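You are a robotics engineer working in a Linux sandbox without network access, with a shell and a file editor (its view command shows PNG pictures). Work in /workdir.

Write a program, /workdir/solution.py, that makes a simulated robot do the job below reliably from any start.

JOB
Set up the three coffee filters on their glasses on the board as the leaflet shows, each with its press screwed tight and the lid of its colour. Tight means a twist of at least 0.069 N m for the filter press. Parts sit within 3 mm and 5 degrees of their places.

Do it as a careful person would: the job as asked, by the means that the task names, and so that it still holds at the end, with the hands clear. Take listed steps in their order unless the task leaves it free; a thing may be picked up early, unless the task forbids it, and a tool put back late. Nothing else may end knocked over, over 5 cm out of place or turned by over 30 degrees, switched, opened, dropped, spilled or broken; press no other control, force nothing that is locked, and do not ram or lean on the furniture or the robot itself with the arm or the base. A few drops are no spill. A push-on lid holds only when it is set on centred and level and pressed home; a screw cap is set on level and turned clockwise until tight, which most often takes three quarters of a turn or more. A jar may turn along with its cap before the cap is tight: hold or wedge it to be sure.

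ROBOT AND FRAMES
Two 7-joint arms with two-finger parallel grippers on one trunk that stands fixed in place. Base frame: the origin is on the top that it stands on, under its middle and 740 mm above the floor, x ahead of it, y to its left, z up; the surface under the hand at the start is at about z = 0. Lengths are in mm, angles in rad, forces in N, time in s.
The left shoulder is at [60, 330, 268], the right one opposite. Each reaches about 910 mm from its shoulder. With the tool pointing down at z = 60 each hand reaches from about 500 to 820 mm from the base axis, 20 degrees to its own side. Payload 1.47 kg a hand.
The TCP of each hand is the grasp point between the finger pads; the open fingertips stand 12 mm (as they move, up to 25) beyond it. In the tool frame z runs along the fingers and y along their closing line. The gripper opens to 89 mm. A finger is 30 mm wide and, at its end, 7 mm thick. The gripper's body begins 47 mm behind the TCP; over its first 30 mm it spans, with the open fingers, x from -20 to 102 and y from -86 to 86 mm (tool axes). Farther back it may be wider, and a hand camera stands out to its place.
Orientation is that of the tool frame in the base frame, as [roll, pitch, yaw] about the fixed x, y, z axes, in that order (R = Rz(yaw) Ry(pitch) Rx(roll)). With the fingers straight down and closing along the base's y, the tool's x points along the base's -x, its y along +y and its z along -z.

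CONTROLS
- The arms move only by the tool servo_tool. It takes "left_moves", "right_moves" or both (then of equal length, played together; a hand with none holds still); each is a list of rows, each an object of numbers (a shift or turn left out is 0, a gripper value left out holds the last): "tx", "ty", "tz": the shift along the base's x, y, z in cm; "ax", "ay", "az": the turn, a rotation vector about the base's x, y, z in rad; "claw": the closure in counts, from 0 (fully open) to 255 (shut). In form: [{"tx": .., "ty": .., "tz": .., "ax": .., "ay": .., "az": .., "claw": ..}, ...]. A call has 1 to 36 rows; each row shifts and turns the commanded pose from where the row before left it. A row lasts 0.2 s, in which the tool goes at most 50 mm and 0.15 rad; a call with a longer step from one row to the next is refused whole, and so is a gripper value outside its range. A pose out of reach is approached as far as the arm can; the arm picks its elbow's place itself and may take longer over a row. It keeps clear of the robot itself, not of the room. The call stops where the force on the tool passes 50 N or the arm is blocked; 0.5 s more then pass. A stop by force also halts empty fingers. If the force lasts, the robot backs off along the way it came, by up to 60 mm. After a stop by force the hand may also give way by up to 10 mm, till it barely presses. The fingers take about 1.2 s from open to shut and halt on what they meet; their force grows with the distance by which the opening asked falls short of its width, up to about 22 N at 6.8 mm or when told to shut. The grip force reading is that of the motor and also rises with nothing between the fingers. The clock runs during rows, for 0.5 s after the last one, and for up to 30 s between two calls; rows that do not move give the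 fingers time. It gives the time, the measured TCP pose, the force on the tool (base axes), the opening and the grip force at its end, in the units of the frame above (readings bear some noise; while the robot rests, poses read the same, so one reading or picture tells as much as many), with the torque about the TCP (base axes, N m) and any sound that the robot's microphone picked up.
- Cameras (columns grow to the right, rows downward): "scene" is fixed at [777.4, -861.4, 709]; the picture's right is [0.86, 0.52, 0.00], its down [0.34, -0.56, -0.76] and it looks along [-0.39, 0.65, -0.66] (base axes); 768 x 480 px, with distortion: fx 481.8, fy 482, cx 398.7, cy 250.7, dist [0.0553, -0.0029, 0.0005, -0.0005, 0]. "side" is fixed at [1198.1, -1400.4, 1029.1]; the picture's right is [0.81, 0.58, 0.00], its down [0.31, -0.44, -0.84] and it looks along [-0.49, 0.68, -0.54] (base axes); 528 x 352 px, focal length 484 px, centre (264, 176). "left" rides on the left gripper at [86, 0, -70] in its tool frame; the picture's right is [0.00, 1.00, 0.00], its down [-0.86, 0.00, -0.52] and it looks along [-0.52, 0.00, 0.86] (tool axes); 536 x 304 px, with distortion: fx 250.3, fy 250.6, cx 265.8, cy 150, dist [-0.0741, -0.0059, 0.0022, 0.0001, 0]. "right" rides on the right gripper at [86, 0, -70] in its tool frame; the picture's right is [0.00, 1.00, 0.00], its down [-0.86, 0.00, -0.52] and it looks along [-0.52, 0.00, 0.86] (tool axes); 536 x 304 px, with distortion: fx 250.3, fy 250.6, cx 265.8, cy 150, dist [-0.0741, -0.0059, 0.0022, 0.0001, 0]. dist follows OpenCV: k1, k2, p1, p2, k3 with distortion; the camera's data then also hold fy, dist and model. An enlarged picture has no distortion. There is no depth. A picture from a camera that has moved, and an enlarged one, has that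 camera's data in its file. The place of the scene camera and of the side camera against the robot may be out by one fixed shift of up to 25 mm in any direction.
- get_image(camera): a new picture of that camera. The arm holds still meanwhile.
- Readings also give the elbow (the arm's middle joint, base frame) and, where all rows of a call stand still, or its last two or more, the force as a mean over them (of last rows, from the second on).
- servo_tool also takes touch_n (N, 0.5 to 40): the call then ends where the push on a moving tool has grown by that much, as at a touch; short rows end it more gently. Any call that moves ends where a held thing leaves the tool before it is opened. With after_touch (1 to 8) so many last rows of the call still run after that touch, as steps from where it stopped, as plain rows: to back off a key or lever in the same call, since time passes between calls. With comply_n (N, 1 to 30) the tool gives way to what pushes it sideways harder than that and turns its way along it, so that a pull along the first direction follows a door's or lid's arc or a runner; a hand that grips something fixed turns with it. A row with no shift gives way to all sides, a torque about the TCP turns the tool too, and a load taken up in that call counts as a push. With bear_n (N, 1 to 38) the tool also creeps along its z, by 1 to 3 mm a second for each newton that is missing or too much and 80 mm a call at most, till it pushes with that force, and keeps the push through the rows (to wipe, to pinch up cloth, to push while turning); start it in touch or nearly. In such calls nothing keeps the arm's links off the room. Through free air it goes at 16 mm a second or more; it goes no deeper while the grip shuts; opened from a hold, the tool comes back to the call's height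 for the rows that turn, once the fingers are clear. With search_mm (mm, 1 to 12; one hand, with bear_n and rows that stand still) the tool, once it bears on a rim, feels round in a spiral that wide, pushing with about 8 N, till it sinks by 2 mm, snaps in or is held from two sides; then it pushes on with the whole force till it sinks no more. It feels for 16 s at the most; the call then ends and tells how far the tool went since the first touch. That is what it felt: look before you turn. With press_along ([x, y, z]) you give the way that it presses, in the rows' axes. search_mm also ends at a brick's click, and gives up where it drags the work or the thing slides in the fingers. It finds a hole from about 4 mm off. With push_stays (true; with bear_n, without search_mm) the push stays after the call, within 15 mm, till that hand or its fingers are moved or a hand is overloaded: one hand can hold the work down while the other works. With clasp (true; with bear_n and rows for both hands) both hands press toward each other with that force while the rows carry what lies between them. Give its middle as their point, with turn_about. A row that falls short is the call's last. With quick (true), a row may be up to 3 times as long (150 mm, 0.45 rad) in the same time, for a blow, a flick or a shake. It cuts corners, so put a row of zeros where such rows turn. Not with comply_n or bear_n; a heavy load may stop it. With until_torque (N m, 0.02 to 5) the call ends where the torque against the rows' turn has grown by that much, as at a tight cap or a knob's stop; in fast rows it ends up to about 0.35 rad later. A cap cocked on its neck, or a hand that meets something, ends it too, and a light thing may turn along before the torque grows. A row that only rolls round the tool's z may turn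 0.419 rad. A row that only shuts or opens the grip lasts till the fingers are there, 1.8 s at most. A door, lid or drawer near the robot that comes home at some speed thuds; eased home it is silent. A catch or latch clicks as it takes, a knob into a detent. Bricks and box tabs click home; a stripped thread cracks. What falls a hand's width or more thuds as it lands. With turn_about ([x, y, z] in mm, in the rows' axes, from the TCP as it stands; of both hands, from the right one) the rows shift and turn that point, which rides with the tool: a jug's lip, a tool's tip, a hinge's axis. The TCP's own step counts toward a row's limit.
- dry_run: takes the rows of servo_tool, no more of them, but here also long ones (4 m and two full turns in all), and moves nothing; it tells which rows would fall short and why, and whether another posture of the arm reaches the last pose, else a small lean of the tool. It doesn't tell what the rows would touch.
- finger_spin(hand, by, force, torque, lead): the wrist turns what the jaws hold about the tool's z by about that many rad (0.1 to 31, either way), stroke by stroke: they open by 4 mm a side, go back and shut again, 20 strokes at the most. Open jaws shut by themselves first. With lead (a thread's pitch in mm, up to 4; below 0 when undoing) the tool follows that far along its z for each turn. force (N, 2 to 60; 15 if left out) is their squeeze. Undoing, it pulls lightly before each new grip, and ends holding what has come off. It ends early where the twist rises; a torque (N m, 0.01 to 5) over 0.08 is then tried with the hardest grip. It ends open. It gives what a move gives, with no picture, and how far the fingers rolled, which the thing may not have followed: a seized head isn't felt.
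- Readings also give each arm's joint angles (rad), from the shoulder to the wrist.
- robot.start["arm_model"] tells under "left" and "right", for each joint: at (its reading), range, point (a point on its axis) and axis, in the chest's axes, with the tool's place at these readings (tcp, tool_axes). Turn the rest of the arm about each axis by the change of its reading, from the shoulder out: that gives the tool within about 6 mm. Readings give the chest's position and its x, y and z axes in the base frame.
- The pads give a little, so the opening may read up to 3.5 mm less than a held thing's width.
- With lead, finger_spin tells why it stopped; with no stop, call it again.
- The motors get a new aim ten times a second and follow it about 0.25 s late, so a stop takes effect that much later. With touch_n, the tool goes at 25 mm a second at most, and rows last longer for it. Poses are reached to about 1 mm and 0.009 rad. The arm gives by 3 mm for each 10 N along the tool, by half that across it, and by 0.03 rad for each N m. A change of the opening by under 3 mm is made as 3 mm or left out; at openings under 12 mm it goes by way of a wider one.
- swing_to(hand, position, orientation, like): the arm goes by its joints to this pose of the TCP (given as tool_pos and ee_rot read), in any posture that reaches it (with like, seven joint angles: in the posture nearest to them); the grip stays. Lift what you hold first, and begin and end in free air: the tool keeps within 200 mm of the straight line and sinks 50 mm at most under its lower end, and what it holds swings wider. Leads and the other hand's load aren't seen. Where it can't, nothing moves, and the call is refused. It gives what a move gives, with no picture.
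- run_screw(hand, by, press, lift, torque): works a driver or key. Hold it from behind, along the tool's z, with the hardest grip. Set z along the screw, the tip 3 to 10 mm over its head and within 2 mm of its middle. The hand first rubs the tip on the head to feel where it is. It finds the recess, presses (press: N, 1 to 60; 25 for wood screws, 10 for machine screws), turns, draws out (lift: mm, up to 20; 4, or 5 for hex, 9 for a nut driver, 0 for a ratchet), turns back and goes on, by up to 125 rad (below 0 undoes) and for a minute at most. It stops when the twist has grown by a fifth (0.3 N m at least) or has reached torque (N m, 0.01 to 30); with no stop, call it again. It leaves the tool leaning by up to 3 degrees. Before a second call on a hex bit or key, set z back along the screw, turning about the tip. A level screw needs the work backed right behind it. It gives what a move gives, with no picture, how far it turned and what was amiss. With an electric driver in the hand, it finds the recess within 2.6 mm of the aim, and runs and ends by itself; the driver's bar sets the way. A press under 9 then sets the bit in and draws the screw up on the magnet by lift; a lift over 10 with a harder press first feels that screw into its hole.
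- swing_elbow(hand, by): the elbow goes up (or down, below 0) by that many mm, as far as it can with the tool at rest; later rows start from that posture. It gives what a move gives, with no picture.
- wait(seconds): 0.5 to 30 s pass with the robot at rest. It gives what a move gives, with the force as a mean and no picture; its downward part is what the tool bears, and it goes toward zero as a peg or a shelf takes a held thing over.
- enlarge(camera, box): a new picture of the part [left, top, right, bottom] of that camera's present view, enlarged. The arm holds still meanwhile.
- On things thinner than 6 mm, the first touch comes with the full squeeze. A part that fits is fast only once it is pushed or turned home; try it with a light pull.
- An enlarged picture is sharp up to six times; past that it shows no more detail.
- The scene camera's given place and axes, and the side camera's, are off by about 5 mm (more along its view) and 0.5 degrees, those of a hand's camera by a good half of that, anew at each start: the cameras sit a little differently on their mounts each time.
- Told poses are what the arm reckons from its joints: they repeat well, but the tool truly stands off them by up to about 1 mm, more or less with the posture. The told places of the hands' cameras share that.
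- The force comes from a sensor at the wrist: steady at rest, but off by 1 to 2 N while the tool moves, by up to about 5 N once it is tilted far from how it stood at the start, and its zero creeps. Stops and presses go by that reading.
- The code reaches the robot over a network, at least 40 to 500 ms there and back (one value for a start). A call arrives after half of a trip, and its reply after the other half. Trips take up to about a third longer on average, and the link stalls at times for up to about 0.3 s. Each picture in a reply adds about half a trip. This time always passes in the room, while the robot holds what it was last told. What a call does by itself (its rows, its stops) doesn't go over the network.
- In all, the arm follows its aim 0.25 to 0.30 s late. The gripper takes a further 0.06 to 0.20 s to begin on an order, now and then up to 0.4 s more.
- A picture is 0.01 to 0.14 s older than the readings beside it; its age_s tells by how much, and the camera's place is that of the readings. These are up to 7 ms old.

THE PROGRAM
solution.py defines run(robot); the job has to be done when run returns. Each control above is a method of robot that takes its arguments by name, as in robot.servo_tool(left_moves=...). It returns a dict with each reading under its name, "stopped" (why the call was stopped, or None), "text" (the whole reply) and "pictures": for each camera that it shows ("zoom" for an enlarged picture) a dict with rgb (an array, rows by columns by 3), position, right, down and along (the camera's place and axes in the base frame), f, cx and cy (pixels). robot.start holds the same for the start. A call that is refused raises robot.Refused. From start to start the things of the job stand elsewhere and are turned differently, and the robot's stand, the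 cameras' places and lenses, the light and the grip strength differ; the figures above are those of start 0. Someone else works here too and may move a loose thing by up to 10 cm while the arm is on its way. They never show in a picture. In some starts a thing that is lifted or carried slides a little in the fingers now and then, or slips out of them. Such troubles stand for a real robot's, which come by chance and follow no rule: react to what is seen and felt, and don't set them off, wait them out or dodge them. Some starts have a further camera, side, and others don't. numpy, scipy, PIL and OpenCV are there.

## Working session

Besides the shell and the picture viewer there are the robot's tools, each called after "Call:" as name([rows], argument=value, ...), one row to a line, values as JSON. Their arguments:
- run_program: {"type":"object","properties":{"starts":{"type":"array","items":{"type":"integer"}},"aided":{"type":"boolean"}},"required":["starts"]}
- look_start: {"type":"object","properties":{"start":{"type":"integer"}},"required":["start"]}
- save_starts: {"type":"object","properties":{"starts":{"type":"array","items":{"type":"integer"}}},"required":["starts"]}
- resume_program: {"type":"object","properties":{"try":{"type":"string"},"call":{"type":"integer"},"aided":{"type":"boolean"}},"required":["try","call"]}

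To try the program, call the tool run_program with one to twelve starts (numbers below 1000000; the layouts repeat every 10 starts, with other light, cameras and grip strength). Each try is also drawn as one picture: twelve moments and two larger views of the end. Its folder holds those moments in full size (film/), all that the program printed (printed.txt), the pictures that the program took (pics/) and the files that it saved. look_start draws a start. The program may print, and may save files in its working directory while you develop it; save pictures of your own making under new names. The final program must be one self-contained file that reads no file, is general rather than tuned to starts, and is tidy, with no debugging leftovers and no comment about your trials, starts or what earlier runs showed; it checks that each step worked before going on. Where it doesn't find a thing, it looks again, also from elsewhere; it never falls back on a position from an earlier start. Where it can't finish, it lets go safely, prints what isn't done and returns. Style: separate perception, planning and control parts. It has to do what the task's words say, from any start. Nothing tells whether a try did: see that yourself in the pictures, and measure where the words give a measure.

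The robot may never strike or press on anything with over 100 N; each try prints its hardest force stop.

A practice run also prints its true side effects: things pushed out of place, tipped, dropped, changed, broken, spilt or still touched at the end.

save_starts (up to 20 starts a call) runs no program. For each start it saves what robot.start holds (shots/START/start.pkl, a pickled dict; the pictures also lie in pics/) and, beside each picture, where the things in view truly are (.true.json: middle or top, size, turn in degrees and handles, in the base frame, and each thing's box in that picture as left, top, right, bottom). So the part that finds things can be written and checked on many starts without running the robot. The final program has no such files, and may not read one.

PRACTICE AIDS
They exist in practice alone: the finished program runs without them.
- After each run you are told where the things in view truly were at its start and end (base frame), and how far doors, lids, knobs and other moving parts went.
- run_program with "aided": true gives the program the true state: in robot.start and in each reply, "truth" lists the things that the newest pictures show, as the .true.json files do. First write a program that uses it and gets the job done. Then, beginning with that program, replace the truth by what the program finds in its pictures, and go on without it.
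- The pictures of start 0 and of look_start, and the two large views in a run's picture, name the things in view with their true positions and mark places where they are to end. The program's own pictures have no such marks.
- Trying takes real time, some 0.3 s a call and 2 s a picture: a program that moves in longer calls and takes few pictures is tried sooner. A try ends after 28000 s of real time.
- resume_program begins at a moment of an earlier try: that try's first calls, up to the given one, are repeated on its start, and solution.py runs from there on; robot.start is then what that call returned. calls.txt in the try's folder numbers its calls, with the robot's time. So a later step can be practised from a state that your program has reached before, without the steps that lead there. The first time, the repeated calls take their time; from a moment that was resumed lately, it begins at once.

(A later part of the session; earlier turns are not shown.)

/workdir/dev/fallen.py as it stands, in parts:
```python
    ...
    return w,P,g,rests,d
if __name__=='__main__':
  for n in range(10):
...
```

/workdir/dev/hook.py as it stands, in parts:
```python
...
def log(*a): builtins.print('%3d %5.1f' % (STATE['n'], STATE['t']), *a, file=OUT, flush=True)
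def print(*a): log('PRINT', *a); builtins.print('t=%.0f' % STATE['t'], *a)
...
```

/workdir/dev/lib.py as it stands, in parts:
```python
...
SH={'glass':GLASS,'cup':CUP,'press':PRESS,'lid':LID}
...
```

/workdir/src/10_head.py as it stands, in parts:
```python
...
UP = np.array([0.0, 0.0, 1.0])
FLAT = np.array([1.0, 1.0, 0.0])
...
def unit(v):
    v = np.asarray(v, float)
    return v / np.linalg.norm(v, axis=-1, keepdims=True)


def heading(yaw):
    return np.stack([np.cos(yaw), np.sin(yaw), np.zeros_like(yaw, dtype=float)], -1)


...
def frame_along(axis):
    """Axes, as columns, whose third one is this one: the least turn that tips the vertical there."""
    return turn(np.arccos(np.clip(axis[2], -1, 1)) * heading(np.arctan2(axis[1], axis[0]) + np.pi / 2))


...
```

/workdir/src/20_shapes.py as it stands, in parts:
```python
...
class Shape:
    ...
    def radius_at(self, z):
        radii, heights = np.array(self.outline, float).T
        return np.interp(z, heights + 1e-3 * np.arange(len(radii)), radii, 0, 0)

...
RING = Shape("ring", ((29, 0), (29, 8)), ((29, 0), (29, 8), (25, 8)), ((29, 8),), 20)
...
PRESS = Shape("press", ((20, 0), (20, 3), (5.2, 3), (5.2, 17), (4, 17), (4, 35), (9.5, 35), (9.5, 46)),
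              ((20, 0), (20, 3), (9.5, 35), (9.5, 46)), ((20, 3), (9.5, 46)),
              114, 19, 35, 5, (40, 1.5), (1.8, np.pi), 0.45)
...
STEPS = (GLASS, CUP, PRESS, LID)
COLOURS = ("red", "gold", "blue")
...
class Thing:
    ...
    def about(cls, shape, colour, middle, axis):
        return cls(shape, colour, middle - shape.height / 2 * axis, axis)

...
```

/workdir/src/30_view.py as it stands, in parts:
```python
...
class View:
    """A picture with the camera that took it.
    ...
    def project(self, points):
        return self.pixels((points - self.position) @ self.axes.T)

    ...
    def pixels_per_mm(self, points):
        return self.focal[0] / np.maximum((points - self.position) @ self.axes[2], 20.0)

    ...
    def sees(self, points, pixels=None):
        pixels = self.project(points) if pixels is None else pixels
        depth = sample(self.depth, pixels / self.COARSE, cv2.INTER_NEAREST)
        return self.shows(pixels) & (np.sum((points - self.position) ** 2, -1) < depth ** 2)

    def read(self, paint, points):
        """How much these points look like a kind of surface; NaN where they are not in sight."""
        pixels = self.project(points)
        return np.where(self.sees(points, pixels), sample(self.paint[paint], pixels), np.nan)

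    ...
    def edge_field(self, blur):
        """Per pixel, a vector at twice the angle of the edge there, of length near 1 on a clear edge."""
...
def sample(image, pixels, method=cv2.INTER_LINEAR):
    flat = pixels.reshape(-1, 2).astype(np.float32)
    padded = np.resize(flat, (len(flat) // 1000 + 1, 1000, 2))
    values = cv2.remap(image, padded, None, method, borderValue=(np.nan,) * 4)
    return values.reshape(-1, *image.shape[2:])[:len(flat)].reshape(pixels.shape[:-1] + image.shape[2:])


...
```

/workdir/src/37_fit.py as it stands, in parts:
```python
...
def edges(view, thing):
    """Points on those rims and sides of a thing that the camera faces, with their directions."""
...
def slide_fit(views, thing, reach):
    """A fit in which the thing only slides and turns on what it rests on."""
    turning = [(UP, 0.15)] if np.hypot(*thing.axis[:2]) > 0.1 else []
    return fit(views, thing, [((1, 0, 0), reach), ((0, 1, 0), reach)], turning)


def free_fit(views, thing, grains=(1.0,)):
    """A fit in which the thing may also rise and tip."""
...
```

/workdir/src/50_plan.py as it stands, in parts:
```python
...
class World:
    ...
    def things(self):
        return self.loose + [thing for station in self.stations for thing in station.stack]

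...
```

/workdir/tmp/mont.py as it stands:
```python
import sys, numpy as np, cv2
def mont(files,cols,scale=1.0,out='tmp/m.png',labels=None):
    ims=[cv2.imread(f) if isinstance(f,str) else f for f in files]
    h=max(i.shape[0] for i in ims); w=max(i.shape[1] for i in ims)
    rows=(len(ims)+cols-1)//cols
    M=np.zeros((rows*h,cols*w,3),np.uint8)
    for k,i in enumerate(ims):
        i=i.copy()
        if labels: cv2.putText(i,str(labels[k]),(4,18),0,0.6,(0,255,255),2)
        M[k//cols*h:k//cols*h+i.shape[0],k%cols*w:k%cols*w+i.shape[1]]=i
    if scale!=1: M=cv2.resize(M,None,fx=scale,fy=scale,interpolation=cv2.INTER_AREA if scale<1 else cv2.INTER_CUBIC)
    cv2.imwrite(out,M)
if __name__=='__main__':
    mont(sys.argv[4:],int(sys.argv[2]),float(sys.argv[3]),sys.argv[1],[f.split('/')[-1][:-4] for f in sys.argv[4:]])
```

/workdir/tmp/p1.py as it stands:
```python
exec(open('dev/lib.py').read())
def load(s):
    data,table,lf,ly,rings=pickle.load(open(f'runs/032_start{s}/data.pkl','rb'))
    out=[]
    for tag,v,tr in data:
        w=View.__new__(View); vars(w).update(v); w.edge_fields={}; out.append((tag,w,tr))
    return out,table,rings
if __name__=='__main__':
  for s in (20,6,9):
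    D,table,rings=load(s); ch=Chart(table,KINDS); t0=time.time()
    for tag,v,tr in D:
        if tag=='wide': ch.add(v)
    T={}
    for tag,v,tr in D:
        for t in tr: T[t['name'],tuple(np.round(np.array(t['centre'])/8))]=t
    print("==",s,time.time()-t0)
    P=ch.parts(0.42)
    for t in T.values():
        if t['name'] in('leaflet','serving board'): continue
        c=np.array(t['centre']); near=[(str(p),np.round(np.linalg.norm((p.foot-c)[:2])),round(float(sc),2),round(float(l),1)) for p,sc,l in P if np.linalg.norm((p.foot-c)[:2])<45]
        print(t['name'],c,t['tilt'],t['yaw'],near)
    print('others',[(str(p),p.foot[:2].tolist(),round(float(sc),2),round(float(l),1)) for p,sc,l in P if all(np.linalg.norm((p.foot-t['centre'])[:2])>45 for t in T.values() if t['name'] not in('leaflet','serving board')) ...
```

```bash
cd /workdir && grep -n "DROP.*lid" runs/034_start20/out.txt | cut -c1-150; n=$(grep -n "DROP blue lid" runs/034_start20/out.txt | head -1 | cut -d: -f1); sed -n "$((n-14)),$((n+14))p" runs/034_start20/out.txt | cut -c1-260; sed -n 1,60p src/40_kin.py | head -80
```

```text
699:667 969.1 PRINT Setback: the right arm was stopped: DROP blue lid at [ 72.5 156.3 143.5]
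657 959.2    r servo  [ 84.1 113.3  73.1] F [-0.3  0.   0.2] Tz -0.02 gap 32.8  
658 959.2 fit  blue lid moved [-1.7  0.6  0. ] tilt 0.0 match 0.73 err [-0.7  0.6 -0.5] tilt 0
659 960.3    r servo  [ 81.9 114.6  72.9] F [ 0.2 -0.1 -0.1] Tz -0.03 gap 32.8  
660 961.7    r servo {'touch_n': 5} [ 82.5 114.1  56.3] F [-0.1 -0.1 -0.2] Tz -0.03 gap 32.8  
661 961.7 fit  blue lid moved [-0.1  0.4  0. ] tilt 0.0 match 0.72 err [-0.8  1.  -0.5] tilt 0
662 963.3    r servo  [ 82.2 114.2  56.4] F [0.1 0.  0. ] Tz -0.03 gap 15.6  
663 963.3 fit  blue lid moved [0.2 0.2 0. ] tilt 0.0 match 0.76 err [-0.6  1.2 -0.5] tilt 0
663 963.3 fit HELD lid moved [ 0.6 -0.3 -0.8] tilt 0.8 match 0.78 err [-0.3  1.1 -1.3] tilt 0
664 964.6    r servo  [ 82.6 114.6  68. ] F [ 0.   0.2 -0.6] Tz -0.03 gap 15.6  
665 966.0    r servo  [ 81.8 114.4 138.4] F [-0.1  0.  -0.2] Tz -0.03 gap 15.6  
665 966.0 took blue lid right tilt 0 merit 21
665 966.0 >> put cpu 122
666 967.9    r servo  [ 72.4 156.5 143.5] F [ 0.1 -0.4  0. ] Tz -0.03 gap 22.4  ['heard: thud']
667 969.1    r servo  [ 72.5 156.3 143.5] F [ 0.  -0.4  0. ] Tz -0.03 gap 0.0  ['heard: thud, thud']
667 969.1 PRINT Setback: the right arm was stopped: DROP blue lid at [ 72.5 156.3 143.5]
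667 969.1 >> let_go cpu 122
668 970.6    r servo  [ 72.5 156.3 143.5] F [ 0.  -0.2  0. ] Tz -0.04 gap 30.0  
669 971.4    r servo {'touch_n': 8} [ 72.5 156.3 143.5] F [-0.2 -0.2  0. ] Tz -0.03 gap 30.0  
669 971.4 >> review_stations cpu 122
670 973.2    r servo  [ 72.5 156.3 143.3] F [ 0.  -0.5  0.1] Tz -0.04 gap 88.8  
671 974.8    r swing  [169.1  13.3 252. ] F [-0.1 -0.4 -0.2] Tz -0.02 gap 88.8  
672 976.6    r swing  [ 317.7 -194.9  336. ] F [-0.1 -0.1  0.2] Tz -0.03 gap 88.8  
677 981.8    r swing  [ 388.8 -266.3  335.5] F [ 0.3 -0.1 -0.2] Tz -0.03 gap 88.8  
681 982.8 IDENT ['blue lid'] [ 269.5 -179.8  157. ] None -> None
681 982.8 SITS red cup True [-0.9  0.1  1.3] lean 0.3 m 0.66 err [0.5 1.2 0. ] tilt 0
681 982.8 IDENT ['blue lid'] [ 343.3 -239.6  157. ] None -> blue lid lean 134 brg -155 at [ 364.6 -259.2  181.6] m 0.36 err [ 170.6 -177.2  160.6] tilt 0
681 982.8 SITS blue cup True [-0.4  0.8  1.4] lean 0.5 m 0.69 err [-0.2  0.6  0. ] tilt 0
681 982.8 >> find_parts cpu 128
681 982.8 chart 
# ======================================================================================
# Planning: kinematics, obstacles, routes
# ======================================================================================

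FULL_GAP = 88.9
BASE_RADIUS, BASE_TOP = 64.0, 335.0
JOINT_WEIGHTS = np.array([1.5, 1.5, 1, 1, 0.7, 0.7, 0.6])
CAMERA_IN_TOOL = np.array([86.2, 0.0, -69.5])
CAMERA_AXES = np.array([[0.0, 1.0, 0.0], [-0.856, 0.0, -0.517], [-0.517, 0.0, 0.856]])


def tool_pose_of(view):
    """Where the tool was when its camera took this view."""
    axes = view.told_axes.T @ CAMERA_AXES
    return view.told_position - axes @ CAMERA_IN_TOOL, axes


def fingertip_reach(gap):
    """How far the fingertips stand beyond the TCP at this opening."""
    return np.sqrt(55.0 ** 2 - (gap / 2 - 9.0) ** 2) - 29.9


def hand_spheres(gap):
    """Spheres (x, y, z, radius) that cover the hand, in the tool frame."""
    tip, half = fingertip_reach(gap), gap / 2
    spheres = [(0, 0, -175, 46), (86, 0, -70, 22), (66, 0, -98, 15), (46, 0, -124, 15), (-42, 0, -104, 26)]
    for side in (-1, 1):
        for x in (-11, 0, 11):
            spheres += [(x, side * (half + 3.5), tip - 5, 5), (x, side * (half + 4), tip - 15, 6),
                        (x, side * (half + 6), tip - 27, 7)]
        spheres += [(0, side * (half + 12), tip - 42, 15), (0, side * (half + 26), tip - 60, 16),
                    (0, side * (half / 2 + 31), tip / 2 - 76, 16), (0, side * 18, -68, 22),
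                    (0, side * 26, -100, 40), (0, side * 16, -132, 42)]
    return np.array(spheres, float)


def hand_height(gap, position, axes):
    """How far the hand is above the table; all but the fingers count as thicker."""
    spheres = hand_spheres(gap)
    radii = spheres[:, 3] + 6 * (spheres[:, 2] < -60)
    return (position[..., 2:] + axes[..., 2, :] @ spheres[:, :3].T - radii).min(-1)


class Arm:
    """Batched kinematics of one arm, from the model that the robot gives."""

    def __init__(self, model, chest):
        self.lower, self.upper = np.array(model["range"], float).T
        self.points = np.array(model["point"], float) + chest
        self.axes = unit(model["axis"])
        self.tcp = np.array(model["tcp"], float) + chest
        self.tool = Rotation.from_matrix(np.array(model["tool_axes"], float).T).as_matrix()
        self.points, self.axes, self.tcp, self.tool = (
            x[0] for x in self._chain(-np.array([model["at"]], float)))
        self.shoulder = self.points[0]
        self.sense = np.sign(self.axes[0, 2])

    def _chain(self, q):
        rot, shift = np.broadcast_to(np.eye(3), (len(q), 3, 3)), np.zeros((len(q), 3))
        points, axes = [], []
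```

```bash
cd /workdir && sed -n 60,327p src/40_kin.py; cat dev/lib.py; cat dev/ed.py; cat dev/brief.sh
```

```text
        points, axes = [], []
        for point, axis, angle in zip(self.points, self.axes, q.T):
            points.append(rot @ point + shift)
            axes.append(rot @ axis)
            cross = np.cross(np.eye(3), axis)
            rot = rot @ (np.eye(3) + np.sin(angle)[:, None, None] * cross
                         + (1 - np.cos(angle))[:, None, None] * (cross @ cross))
            shift = points[-1] - rot @ point
        return np.stack(points, 1), np.stack(axes, 1), rot @ self.tcp + shift, rot @ self.tool

    def pose(self, q):
        _, _, position, axes = self._chain(np.atleast_2d(q))
        return (position, axes) if np.ndim(q) == 2 else (position[0], axes[0])

    def jacobian(self, q):
        """Tool speed by joint speed, in metres and rad, with the tool's pose."""
        points, axes, position, tool = self._chain(q)
        columns = np.concatenate([np.cross(axes, position[:, None] - points) / 1000, axes], 2)
        return columns.transpose(0, 2, 1), position, tool

    def follow(self, q, position, axes, steps=4, weights=np.ones(7)):
        """The least joint motion to these poses, as the servo makes it, and whether it gets there."""
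        for _ in range(steps):
            jac, at, tool = self.jacobian(q)
            miss = np.concatenate([(position - at) / 1000, turn_between(tool, axes)], 1)
            weighted = (jac * weights).transpose(0, 2, 1)
            damping = (1e-6 + 0.02 * np.sum(miss ** 2, 1))[:, None, None] * np.eye(6)
            step = (weighted @ np.linalg.solve(jac @ weighted + damping, miss[..., None]))[..., 0]
            q = q + step / np.maximum(1, np.abs(step).max(1, keepdims=True) / 0.4)
        at, tool = self.pose(q)
        there = (np.linalg.norm(position - at, axis=1) < 1) & (np.linalg.norm(turn_between(tool, axes), axis=1) < 0.01)
        return q, there

    def solve(self, position, axes, swivel=0.0):
        """Elbow-up postures for these poses; swivel is the upper arm's twist."""
        position, axes = np.atleast_2d(position), np.reshape(axes, (-1, 3, 3))
        flange = position - 247 * axes[:, :, 2] - self.shoulder
        bearing = np.arctan2(flange[:, 1], flange[:, 0])
        ahead = heading(bearing)
        lean = np.arctan2(np.sum(axes[:, :, 2] * ahead, 1), -axes[:, 2, 2])
        out = np.hypot(flange[:, 0], flange[:, 1]) - 76 * np.cos(lean)
        up = flange[:, 2] - 76 * np.sin(lean)
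        upper, fore = 297.7, 351.2
        span = np.clip(np.hypot(out, up), 140, 645)
        bend = np.arccos((span ** 2 - upper ** 2 - fore ** 2) / (2 * upper * fore))
        q = np.zeros((len(position), 7))
        q[:, 2] = swivel
        q[:, 0] = self.sense * bearing - 0.8 * q[:, 2]
        q[:, 1] = np.arctan2(out, up) - np.arctan2(fore * np.sin(bend), upper + fore * np.cos(bend)) - 0.177
        q[:, 3] = bend + 0.4
        q[:, 5] = np.pi - lean - q[:, 1] - q[:, 3]
        side = np.cross(ahead, UP)
        q[:, 6] = self.sense * np.arctan2(np.sum(axes[:, :, 1] * ahead, 1), np.sum(axes[:, :, 1] * side, 1)) * -1
        q, _ = self.follow(q, position, axes, 8, np.array([1, 1, 0.01, 1, 1, 1, 1]))
        q, there = self.follow(q, position, axes, 6)
        q[:, 6] = wrap(q[:, 6])
        return q, there & self.within_limits(q)

    def raised(self, first, last):
        """Postures with the hand high and pointing down, for these angles of the first and last joint."""
        reach, height = np.array([[270, 400], [270, 480], [350, 330], [350, 460], [470, 400]], float).T
        position = self.shoulder * FLAT + np.column_stack([reach, 0 * reach, height])
        plain, found = self.solve(position, tool_axes(0 * reach, 0))
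        q = np.repeat(plain[found][None], len(first), 0)
        q[..., 0], q[..., 6] = first[:, None], np.reshape(last, (-1, 1))
        return q.reshape(-1, 7)

    def within_limits(self, q):
        inside = np.all((q > self.lower + 0.1) & (q < self.upper - 0.1), -1)
        return inside & (q[..., 3] > 0.62)

    def agility(self, q):
        """The smallest singular value of the Jacobian: near zero the servo cannot follow."""
        return np.linalg.svd(self.jacobian(q)[0], compute_uv=False)[:, -1]

    def spheres(self, q, tool_spheres):
        """Centres and radii of the links' spheres, and those of the hand's."""
        points, _, position, axes = self._chain(q)
        shoulder, upper, elbow, wrist, flange = (points[:, i] for i in (1, 2, 3, 5, 6))
        links = [(shoulder + (upper - shoulder) * 0.3, 80), (shoulder + (upper - shoulder) * 0.65, 65),
                 (elbow, 85), (elbow + (wrist - elbow) * 0.25, 90), (elbow + (wrist - elbow) * 0.5, 70),
                 (elbow + (wrist - elbow) * 0.75, 70), (wrist, 75), (flange - 85 * axes[:, :, 2], 58),
                 (flange - 35 * axes[:, :, 2], 50)]
        hand = position[:, None] + tool_spheres[:, :3] @ axes.transpose(0, 2, 1)
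        return ((np.stack([c for c, _ in links], 1), np.array([r for _, r in links], float)),
                (hand, tool_spheres[:, 3]))

    def bulk(self, q):
        """Centres and radii of a few spheres that cover the whole arm."""
        links, hand = self.spheres(q, np.array([[15.0, 0, -25, 95], [15, 0, -95, 100]]))
        return np.concatenate([links[0], hand[0]], 1), np.concatenate([links[1], hand[1]])


def _outside(*excess):
    """Signed distance to a body, given how far a point is beyond each of its pairs of faces."""
    return np.sqrt(sum(np.maximum(e, 0) ** 2 for e in excess)) + np.minimum(np.maximum.reduce(excess), 0)


def upright_cylinder(centre, radius, top):
    return lambda p: _outside(np.hypot(p[..., 0] - centre[0], p[..., 1] - centre[1]) - radius, p[..., 2] - top)


def box(centre, yaw, half):
    axes = turn(UP * yaw)
    return lambda p: _outside(*np.moveaxis(np.abs((p - centre) @ axes) - half, -1, 0))


def capsule(start, end, radius):
    start, along = np.array(start, float), np.array(end, float) - start

    def distance(p):
        share = np.clip((p - start) @ along / (along @ along + 1e-9), 0, 1)
        return np.linalg.norm(p - start - share[..., None] * along, axis=-1) - radius
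    return distance


def half_space(point, normal):
    return lambda p: (p - point) @ normal


def intersection(*bodies):
    return lambda p: np.maximum.reduce([body(p) for body in bodies])


def widened(body, margin):
    return lambda p: body(p) - margin


def balls(centres, radii):
    def distance(p):
        squared = np.sum(p ** 2, -1)[..., None] - 2 * p @ centres.T + np.sum(centres ** 2, -1)
        return (np.sqrt(np.maximum(squared, 0)) - radii).min(-1)
    return distance


def distance_to(bodies, points):
    return np.minimum.reduce([body(points) for body in bodies])


MAST = [upright_cylinder((0, 0), 51, 44), upright_cylinder((0, 0), 40, 90),
        box(np.array([-26.0, 0, 91]), 0.0, np.array([96, 28, 13])),
        capsule((-3, 0, 100), (-165, 0, 710), 22), capsule((-165, 0, 750), (-130, 0, 860), 70)]


class Space:
    """What one arm, with what its hand holds, has to keep clear of."""

    def __init__(self, arm, bodies, gap=FULL_GAP, load=None):
        self.arm, self.bodies = arm, bodies
        self.tool = hand_spheres(gap) if load is None else np.vstack([hand_spheres(gap), load])
        self.own_base = upright_cylinder(arm.shoulder, BASE_RADIUS + 14, BASE_TOP)

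    def clearance(self, q):
        """The least distance of the hand to anything; the links count as 10 mm thicker."""
        (links, link_radii), (hand, hand_radii) = self.arm.spheres(q, self.tool)
        centres, radii = np.concatenate([links, hand], 1), np.concatenate([link_radii + 10, hand_radii])
        nearest = (distance_to(self.bodies, centres[:, 1:]) - radii[1:]).min(1)
        own = (self.own_base(centres[:, 6:]) - radii[6:]).min(1)
        folded = np.linalg.norm(centres[:, 6:, None] - links[:, None, :2], axis=-1) - radii[6:, None] - 55
        return np.minimum.reduce([nearest, own, folded.min((1, 2))])

    def hand_clearance(self, position, axes):
        centres = position[:, None] + self.tool[:, :3] @ axes.transpose(0, 2, 1)
        return (distance_to(self.bodies, centres) - self.tool[:, 3]).min(1)

    def slide(self, q, shift, spacing=15.0):
        """Moves the tool in a straight line as the servo would: end postures and least clearance."""
        position, axes = self.arm.pose(q)
        count = int(np.ceil(np.linalg.norm(shift, axis=-1).max() / spacing))
        least = self.clearance(q)
        for share in np.arange(1, count + 1) / max(count, 1):
            q, there = self.arm.follow(q, position + share * shift, axes, 2)
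            least = np.where(there & self.arm.within_limits(q), np.minimum(least, self.clearance(q)), -99.0)
        return q, least

    def route(self, start, goal):
        """Postures that lead from start to goal on straight joint paths, or None."""
        ends = np.array([start, goal])
        return self._over_stones(ends, self._test(ends, 25.0)) or self._through_trees(ends, self._test(ends, 14.0))

    def _test(self, ends, margin):
        """Tells which postures keep this margin; near the ends, which may be tight, less will do."""
        end_room = np.minimum(self.clearance(ends) - 2, margin)
        end_places = self.arm.pose(ends)[0]

        def free(q):
            away = np.linalg.norm(self.arm.pose(q)[0][:, None] - end_places, axis=-1)
            return self.clearance(q) >= np.minimum((end_room + 0.15 * away).min(1), margin)
        return free

    def _passable(self, start, goal, free):
        """The robot swings only where the tool keeps near the straight line."""
        path = np.linspace(start, goal, int(np.abs(goal - start).max() / 0.03) + 3)
        places = self.arm.pose(path)[0]
        chord = capsule(places[0], places[-1], 0)(places).max()
        sag = min(places[0, 2], places[-1, 2]) - places[:, 2].min()
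        return chord < 170 and sag < 35 and free(path).all()

    def _over_stones(self, ends, free):
        """The shortest way through a few plain postures."""
        if self._passable(*ends, free):
            return [ends[1]]
        stones = self._stepping_stones(*ends)
        nodes = np.vstack([ends, stones[free(stones)]])
        cost = cdist(nodes * JOINT_WEIGHTS, nodes * JOINT_WEIGHTS) + 0.4
        queue, done = [(0.0, 0.0, [0])], set()
        for _ in range(1500):
            if not queue:
                break
            _, spent, path = heapq.heappop(queue)
            if path[-1] in done or (len(path) > 1 and not self._passable(nodes[path[-2]], nodes[path[-1]], free)):
                continue
            if path[-1] == 1:
                return list(nodes[path[1:]])
            done.add(path[-1])
            for i in set(range(len(nodes))) - done:
                so_far = spent + cost[path[-1], i]
                heapq.heappush(queue, (so_far + (cost[i, 1] if i != 1 else 0), so_far, path + [i]))
        return None

    def _through_trees(self, ends, free):
        """For tight corners: random trees grow from both ends till they meet."""
        random = np.random.default_rng(0)
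        low, high = ends.min(0) - 0.9, ends.max(0) + 0.9
        nodes, parents, tree = ends, np.array([-1, -1]), np.array([0, 1])
        for turn_number in range(400):
            own, others = np.nonzero(tree == turn_number % 2)[0], np.nonzero(tree != turn_number % 2)[0]
            aims = random.choice(others[-40:], 12)
            targets = np.vstack([nodes[aims], random.uniform(low, high, (24, 7))])
            nearest = own[cdist(targets * JOINT_WEIGHTS, nodes[own] * JOINT_WEIGHTS).argmin(1)]
            steps = targets - nodes[nearest]
            lengths = np.abs(steps).max(1, keepdims=True)
            paths = nodes[nearest, None] + np.linspace(0.1, 1, 10)[:, None] * (steps / np.maximum(lengths / 0.35, 1))[:, None]
            able = free(paths.reshape(-1, 7)).reshape(-1, 10) & self.arm.within_limits(paths)
            reached = np.cumprod(able, 1).sum(1)
            for i in np.nonzero((reached[:12] == 10) & (lengths[:12, 0] <= 0.35))[0]:
                branches = [[nearest[i]], [aims[i]]]
                for branch in branches:
                    while parents[branch[-1]] >= 0:
                        branch.append(parents[branch[-1]])
                first, second = sorted(branches, key=lambda branch: branch[-1])
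                return self._shortened(nodes[first[::-1] + second], free)
            grown = np.nonzero(reached > 2)[0]
            nodes = np.vstack([nodes, paths[grown, reached[grown] - 1]])
            parents, tree = np.append(parents, nearest[grown]), np.append(tree, tree[nearest[grown]])
        return None

    def _shortened(self, path, free):
        way, here = [], 0
        while here < len(path) - 1:
            here = next((i for i in range(len(path) - 1, here, -1) if self._passable(path[here], path[i], free)), here + 1)
            way.append(path[here])
        return way

    def _stepping_stones(self, start, goal):
        """Postures over and beside the way from start to goal."""
        between = np.linspace(start, goal, 5)
        position, axes = self.arm.pose(between)
        outward = unit((position - self.arm.shoulder) * FLAT)
        stones = [between[1:-1], self.arm.raised(between[:, 0], between[:, 6])]
        for lift in (0, 50, 110, 190, 290):
            for out in (0, -90, 90):
                q, there = self.arm.follow(between, position + lift * UP + out * outward, axes, 12)
                if lift or out:
                    stones.append(q[there & self.arm.within_limits(q)])
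        return np.vstack(stones)


import sys,glob,json,pickle,time,os
for f in sorted(glob.glob('/workdir/src/*.py')): exec(compile(open(f).read(),f,'exec'))
sys.path.insert(0,'/workdir/dev'); sys.path.insert(0,'/workdir/tmp')
from layouts import truth
from mont import mont
np.set_printoptions(precision=2,suppress=True,linewidth=200)
def start(n): return pickle.load(open(f'/workdir/shots/{n}/start.pkl','rb'))
def loadview(f):
    p=json.load(open(f[:-4]+'.json')); p['rgb']=cv2.imread(f)[...,::-1].copy(); return View(p)
SH={'glass':GLASS,'cup':CUP,'press':PRESS,'lid':LID}
def as_thing(t):
    w=t['name'].split(); sh=SH.get(w[-1])
    return sh and Thing(sh,w[0] if w[0] in COLOURS else 'pale',np.array([*t['centre'][:2],t['foot_top_z'][0]],float))
def true_world(T,table,air):
    w=World(table,air,unknown_below=0)
    for t in T:
        c=np.array(t['centre'])*[1,1,0]; y=np.radians(t['yaw'])
        if t['name']=='leaflet': w.leaflet=Leaflet(c-96*heading(y+np.pi/2),y)
        elif t['name']=='serving board': w.stations=[Station([Thing(RING,'gold',c+UP*20+k*95*heading(y))],col) for k,col in zip((-1,0,1),COLOURS)]
        else: w.loose.append(as_thing(t))
    return w
def layout_truth(n):
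    T={}
    for m in (n%10,n%10+10):
        for t in truth(m): T[(t['name'],tuple(np.round(np.array(t['centre'])/1)))]=t
    out=[]
    for t in T.values():
        if not any(u['name']==t['name'] and np.linalg.norm(np.subtract(u['centre'],t['centre']))<10 for u in out): out.append(t)
    return out
def edit(p,*pairs):
    p='/workdir/src/'+p; s=open(p).read()
    for a,b in pairs:
        assert s.count(a)==1,(p,a,s.count(a))
        s=s.replace(a,b)
    open(p,'w').write(s)
def between(p,a,b,new):
    p='/workdir/src/'+p; s=open(p).read(); assert s.count(a)==1,(p,a,s.count(a)); i=s.index(a); j=s.index(b,i) if b else len(s)
    open(p,'w').write(s[:i]+new+s[j:])
#!/bin/bash
for d in "$@"; do echo "== $d"; grep -E "took|IDENT|SITS.*False|PRINT|REFUSED|Trace|Error|end cpu" $d/out.txt | cut -c1-200 | awk '/took/{printf "%s%s:%s/%s/%s ", $(NF-5), ($(NF-6)=="took"?"":"-" $(NF-6)), substr($(NF-4),1,1), $(NF-2), $NF; next} {print ""; print}' | grep -v '^$' | grep -v "IDENT.*None -> None"; done
```

```bash
cd /workdir && python3 -c "
import pickle
L,F=pickle.load(open('runs/034_start20/log.pkl','rb'))
for i,(s,c,k,r) in enumerate(L):
    if c=='servo_tool' and k.get('touch_n')==8 and abs(r['right_tool_pos'][0]-72.5)<1: print(i,k,r['text'][:900])
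"
```

```text
668 {'right_moves': [{'tx': 0.006972358245148769, 'ty': -0.0617250796902681, 'tz': 1.1967758379473241, 'ax': 0.0, 'ay': 0.0, 'az': 0.0}, {'tx': 0.006972358245148769, 'ty': -0.0617250796902681, 'tz': 1.1967758379473241, 'ax': 0.0, 'ay': 0.0, 'az': 0.0}, {'tx': 0.006972358245148769, 'ty': -0.0617250796902681, 'tz': 1.1967758379473241, 'ax': 0.0, 'ay': 0.0, 'az': 0.0}, {'tx': 0.006972358245148769, 'ty': -0.0617250796902681, 'tz': 1.1967758379473241, 'ax': 0.0, 'ay': 0.0, 'az': 0.0}, {'tx': 0.006972358245148769, 'ty': -0.0617250796902681, 'tz': 1.1967758379473241, 'ax': 0.0, 'ay': 0.0, 'az': 0.0}], 'touch_n': 8} time_s: 971.4
left_tool_pos: [324.3, 273.6, 399.8]
left_ee_rot: [-3.14, -0.002, -1.906]
left_ft_force: [0.5, -0.4, 0.4]
left_wrist_torque: [0.07, 0.06, 0.01]
left_finger_gap: 88.8
left_grip_force: 0.0
left_joint angles: [0.208, -0.66, 0.0, 2.119, 0.002, 1.681, -1.696]
left_elbow: [-75.0, 358.2, 532.0]
right_tool_pos: [72.5, 156.3, 143.5]
right_ee_rot: [3.065, -0.07, 2.515]
right_ft_force: [-0.2, -0.2, 0.0]
right_wrist_torque: [0.03, -0.05, -0.03]
right_finger_gap: 30.0
right_grip_force: 0.1
right_joint angles: [1.393, 0.096, 0.148, 2.215, -0.002, 0.728, -0.97]
right_elbow: [65.9, -249.9, 555.0]
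right hand out of reach, approached as far as the arm can: row 1 (row 1: the arm would meet the other arm; short by 12.0 mm and 0.0 rad)
right joints allow a turn about the tool's z of: [0.0, -1.745]
chest position: [-0.0, -0.0, 268.1]
chest axes: [[1.0, 0.0, 0.0], [0.0, 1.0, 0.0], [0.0, 0.0, 1.0]
```

```bash
cd /workdir && ls runs/*/ident.pkl | xargs ls -la | awk '{print $5, $9}'; cat tmp/p2.py | head -40; python3 -c "
import pickle
I=pickle.load(open('runs/034_start20/ident.pkl','rb'))
print(len(I)); n,v,k,near,level,T=I[3]; print(n,k,near,level); 
for t in T: print(t)
"
```

```text
7177375 runs/033_start6/ident.pkl
43041242 runs/034_start20/ident.pkl
41011940 runs/034_start6/ident.pkl
__name__='x'; exec(open('tmp/p1.py').read())
def desc(f): return '%s lean %.0f brg %.0f z %.0f'%(f.shape.name,np.degrees(f.lean),np.degrees(f.bearing),f.middle[2])
rng=np.random.default_rng(0)
for s in (20,6):
    D,table,rings=load(s); G={}
    for tag,v,tr in D:
        if tag!='wide': G.setdefault(id(tag),(tag,[]))[1].append(v)
    for t,views in G.values():
        w=t['name'].split(); col=w[0] if w[0] in COLOURS else 'pale'; c=np.array(t['centre'],float); o=''
        for level in (0,None):
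            t0=time.time(); b=identify(views[:2],[k for k in KINDS if k[1]==col],c+rng.uniform(-8,8,3),level)
            o+=' | %s %s m %.2f t %.1f'%(desc(b),(b.middle-c).round(1),fit(views[:2],b,[(UP,0)])[1],time.time()-t0) if b else ' | None'
        print('%-16s %3d'%(t['name'],t['tilt']),o,flush=True)
42
107 [('glass', 'pale'), ('press', 'pale')] [396.  -30.   37.5] 0
{'name': 'serving board', 'centre': [343.0, -243.0, 14.0], 'size': [300.0, 100.0, 28.0], 'yaw': -39.0, 'tilt': 0, 'foot_top_z': [0.0, 28.0]}
{'name': 'small glass', 'centre': [294.0, -373.0, 24.0], 'size': [54.0, 54.0, 75.0], 'yaw': 133.0, 'tilt': 86, 'foot_top_z': [-15.0, 64.0]}
{'name': 'red filter cup', 'centre': [615.0, -369.0, 27.0], 'size': [60.0, 60.0, 54.0], 'yaw': -44.0, 'tilt': 0, 'foot_top_z': [0.0, 54.0]}
{'name': 'red filter lid', 'centre': [98.0, -123.0, 21.0], 'size': [52.0, 52.0, 41.0], 'yaw': -18.0, 'tilt': 0, 'foot_top_z': [0.0, 41.0]}
{'name': 'small glass', 'centre': [193.0, 40.0, 38.0], 'size': [54.0, 54.0, 75.0], 'yaw': -50.0, 'tilt': 0, 'foot_top_z': [0.0, 75.0]}
{'name': 'gold filter cup', 'centre': [725.0, -390.0, 27.0], 'size': [60.0, 60.0, 54.0], 'yaw': -50.0, 'tilt': 0, 'foot_top_z': [0.0, 54.0]}
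{'name': 'gold filter lid', 'centre': [194.0, -82.0, 21.0], 'size': [52.0, 52.0, 41.0], 'yaw': -32.0, 'tilt': 0, 'foot_top_z': [0.0, 41.0]}
{'name': 'small glass', 'centre': [270.0, 103.0, 38.0], 'size': [54.0, 54.0, 75.0], 'yaw': -34.0, 'tilt': 0, 'foot_top_z': [0.0, 75.0]}
{'name': 'blue filter cup', 'centre': [550.0, -269.0, 27.0], 'size': [60.0, 60.0, 54.0], 'yaw': -38.0, 'tilt': 0, 'foot_top_z': [0.0, 54.0]}
{'name': 'blue filter lid', 'centre': [83.0, 114.0, 21.0], 'size': [52.0, 52.0, 41.0], 'yaw': -40.0, 'tilt': 0, 'foot_top_z': [0.0, 41.0]}
{'name': 'filter press', 'centre': [441.0, -436.0, 23.0], 'size': [40.0, 40.0, 46.0], 'yaw': -26.0, 'tilt': 0, 'foot_top_z': [0.0, 46.0]}
{'name': 'filter press', 'centre': [545.0, -510.0, 23.0], 'size': [40.0, 40.0, 46.0], 'yaw': -36.0, 'tilt': 0, 'foot_top_z': [0.0, 46.0]}
{'name': 'filter press', 'centre': [628.0, -529.0, 23.0], 'size': [40.0, 40.0, 46.0], 'yaw': -13.0, 'tilt': 0, 'foot_top_z': [0.0, 46.0]}
{'name': 'leaflet', 'centre': [588.0, -34.0, 133.0], 'size': [420.0, 193.0, 265.0], 'yaw': -34.0, 'tilt': 0, 'foot_top_z': [0.0, 265.0]}
```

```bash
cd /workdir && cat > tmp/e1.py <<'EOF'
exec(open('/workdir/dev/lib.py').read())
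def mkview(d):
    v=View.__new__(View); v.__dict__.update(d); v.edge_fields={}; return v
BORE={'cup':(21.5,8),'glass':(99,0)}
def hides(thing, eye, points):
    frame = frame_along(thing.axis)
    points, eye = (points - thing.foot) @ frame, (eye - thing.foot) @ frame
    way = points[:, None] + np.arange(1.5, 110, 1.0)[:, None] * unit(eye - points)[:, None]
    radius, z = np.hypot(way[..., 0], way[..., 1]), way[..., 2]
    br,bz=BORE.get(thing.shape.name,(0,0))
    return np.any((radius < thing.shape.radius_at(z) - 0.4) & ((radius >= br) | (z < bz)), 1)
def evidence(views, things, tau=0.3, blur=0.5, cell=2.5):
    total=0
    for view in views:
        P,D=[],[]
        for thing in things:
            p,d=edges(view,thing); ok=view.sees(p)
            for o in things:
                if o is not thing: ok&=~hides(o,view.position,p)
            P.append(p[ok]); D.append(d[ok])
        p,d=np.vstack(P),np.vstack(D)
        if not len(p): continue
        px=view.project(p); along=unit(view.project(p+0.1*d)-px)
        ex=np.column_stack([along[:,0]**2-along[:,1]**2,2*along[:,0]*along[:,1]]); ppm=view.pixels_per_mm(things[-1].middle)
        s=np.sum(np.nan_to_num(sample(view.edge_field(round(max(0.8,blur*ppm),1)),px))*ex,-1)
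        crowd=np.exp(-cdist(px,px,'sqeuclidean')/(2*(1.0*ppm)**2)).sum(1)
        total+=np.sum((s-tau)/crowd)
    return total/len(views)
def truth_things(T):
    out=[]
    for t in T:
        w=t['name'].split(); sh=SH.get(w[-1])
        if sh: out.append((t,sh,w[0] if w[0] in COLOURS else 'pale'))
    return out
def stack_at(T,near):
    b=[t for t in T if 'board' in t['name']]
    if not b: return None,None
    b=b[0]; c=np.array(b['centre'])*FLAT; y=np.radians(b['yaw'])
    ring=min((c+20*UP+k*95*heading(y) for k in(-1,0,1)),key=lambda r:np.linalg.norm((r-near)[:2]))
    st=[Thing(RING,'gold',ring)]; strays=[]
    for sh in STEPS:
        for t,s,col in truth_things(T):
            cc=np.array(t['centre'],float)
            if s is sh and np.linalg.norm((cc-ring)[:2])<45:
                if t['tilt']<3 and np.linalg.norm((cc-ring)[:2])<5 and abs(cc[2]-sh.height/2-sh.seat+1.5*(sh is PRESS))<3: st.append(Thing.about(sh,col,cc,UP))
                else: strays.append(t)
    return st,strays
def cases(files):
    for f in files:
        for n,vs,kinds,near,level,T in pickle.load(open(f,'rb')):
            yield f.split('/')[1],n,[mkview(v) for v in vs],[(SH[a],b) for a,b in kinds],near,level,T
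if __name__=='__main__':
  for run,n,views,kinds,near,level,T in cases(sorted(glob.glob('runs/03[34]*/ident.pkl'))):
    if level is not None: continue
    st,strays=stack_at(T,near)
    if st is None: continue
    st=[slide_fit(views,t,3)[0] for t in st]
    top=[t for t in st if t.shape is not PRESS][-1]; below=[t for t in st if t is not top]
    o='%s %4d %-6s'%(run[4:],n,top.shape.name)
    if below:
        f,m=free_fit(views,top,(1.5,1.0)); o+=' true m %.2f ev %5.1f'%(m,evidence(views,below+[f])-evidence(views,below))
    else: o+=' '*21
    for sh in STEPS:
        if not any(t.shape is sh for t in st):
            f,m=free_fit(views,Thing(sh,'red',np.append(top.foot[:2],sh.seat)),(1.5,1.0)); o+=' | absent %-5s m %.2f ev %5.1f'%(sh.name,m,evidence(views,st+[f])-evidence(views,st))
            if sh is not PRESS: break
    print(o,[(t['name'],t['tilt']) for t in strays] or '',flush=True)
EOF
python3 tmp/e1.py 2>&1 | awk 'NR%2==1' | cut -c1-170
```

```text
start6   84 ring                        | absent glass m 0.35 ev -19.0 
start6   84 ring                        | absent glass m 0.27 ev -30.0 
start20   93 ring                        | absent glass m 0.39 ev  -3.6 
start20   93 ring                        | absent glass m 0.33 ev -11.1 
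start20  280 glass  true m 0.36 ev  13.8 | absent cup   m 0.17 ev -41.9 [('gold filter cup', 17)]
start20  398 cup    true m 0.66 ev  81.3 | absent press m 0.24 ev -11.8 | absent lid   m 0.34 ev -47.9 
start20  681 cup    true m 0.66 ev  63.1 | absent lid   m 0.37 ev -39.2 
start20  711 cup    true m 0.66 ev  78.1 | absent lid   m 0.31 ev -55.0 
start20  711 cup    true m 0.71 ev  85.2 | absent lid   m 0.34 ev -48.9 
start20  741 cup    true m 0.73 ev  91.5 | absent lid   m 0.37 ev -63.8 
start20  770 cup    true m 0.66 ev  87.5 | absent lid   m 0.33 ev -65.6 
start20  797 cup    true m 0.63 ev  73.8 | absent lid   m 0.43 ev -30.2 
start20  797 cup    true m 0.63 ev  71.6 | absent lid   m 0.31 ev -55.8 
start20  822 cup    true m 0.69 ev  89.6 | absent lid   m 0.38 ev -49.9 
start20  850 cup    true m 0.65 ev  69.1 | absent lid   m 0.28 ev -45.9 
start20  850 cup    true m 0.71 ev  86.1 | absent lid   m 0.36 ev -31.0 
start20  883 cup    true m 0.65 ev  79.3 | absent lid   m 0.36 ev -50.1 
start20  915 cup    true m 0.68 ev  86.1 | absent lid   m 0.36 ev -46.7 
start20  915 cup    true m 0.71 ev  89.6 | absent lid   m 0.34 ev -61.0 
start20  943 cup    true m 0.66 ev  81.9 | absent lid   m 0.36 ev -46.9 
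start6   81 ring                        | absent glass m 0.37 ev -21.7 
start6  417 cup    true m 0.68 ev  81.7 | absent press m 0.25 ev -13.1 | absent lid   m 0.37 ev -40.3 
start6  417 cup    true m 0.74 ev  88.2 | absent press m 0.19 ev -27.1 | absent lid   m 0.36 ev -49.1 
start6  553 glass  true m 0.61 ev  49.4 | absent cup   m 0.25 ev -75.5 
start6  597 cup    true m 0.73 ev 103.0 | absent lid   m 0.38 ev -58.1 
start6  663 cup    true m 0.66 ev  82.4 | absent lid   m 0.36 ev -32.9 
start6  692 glass  true m 0.53 ev  42.0 | absent cup   m 0.19 ev -75.4 
start6  774 glass  true m 0.70 ev  17.6 | absent cup   m 0.26 ev -34.3 
start6  814 cup    true m 0.70 ev  90.6 | absent lid   m 0.43 ev -30.9 
start6  847 cup    true m 0.68 ev  72.0 | absent lid   m 0.46 ev -34.7 
start6  913 cup    true m 0.67 ev  86.9 | absent lid   m 0.31 ev -54.7 
start6  944 glass  true m 0.52 ev  39.4 | absent cup   m 0.33 ev -55.7 
start6 1035 glass  true m 0.53 ev  41.3 | absent cup   m 0.25 ev -62.2 
start6 1073 cup    true m 0.69 ev  73.2 | absent lid   m 0.47 ev -34.4 
```

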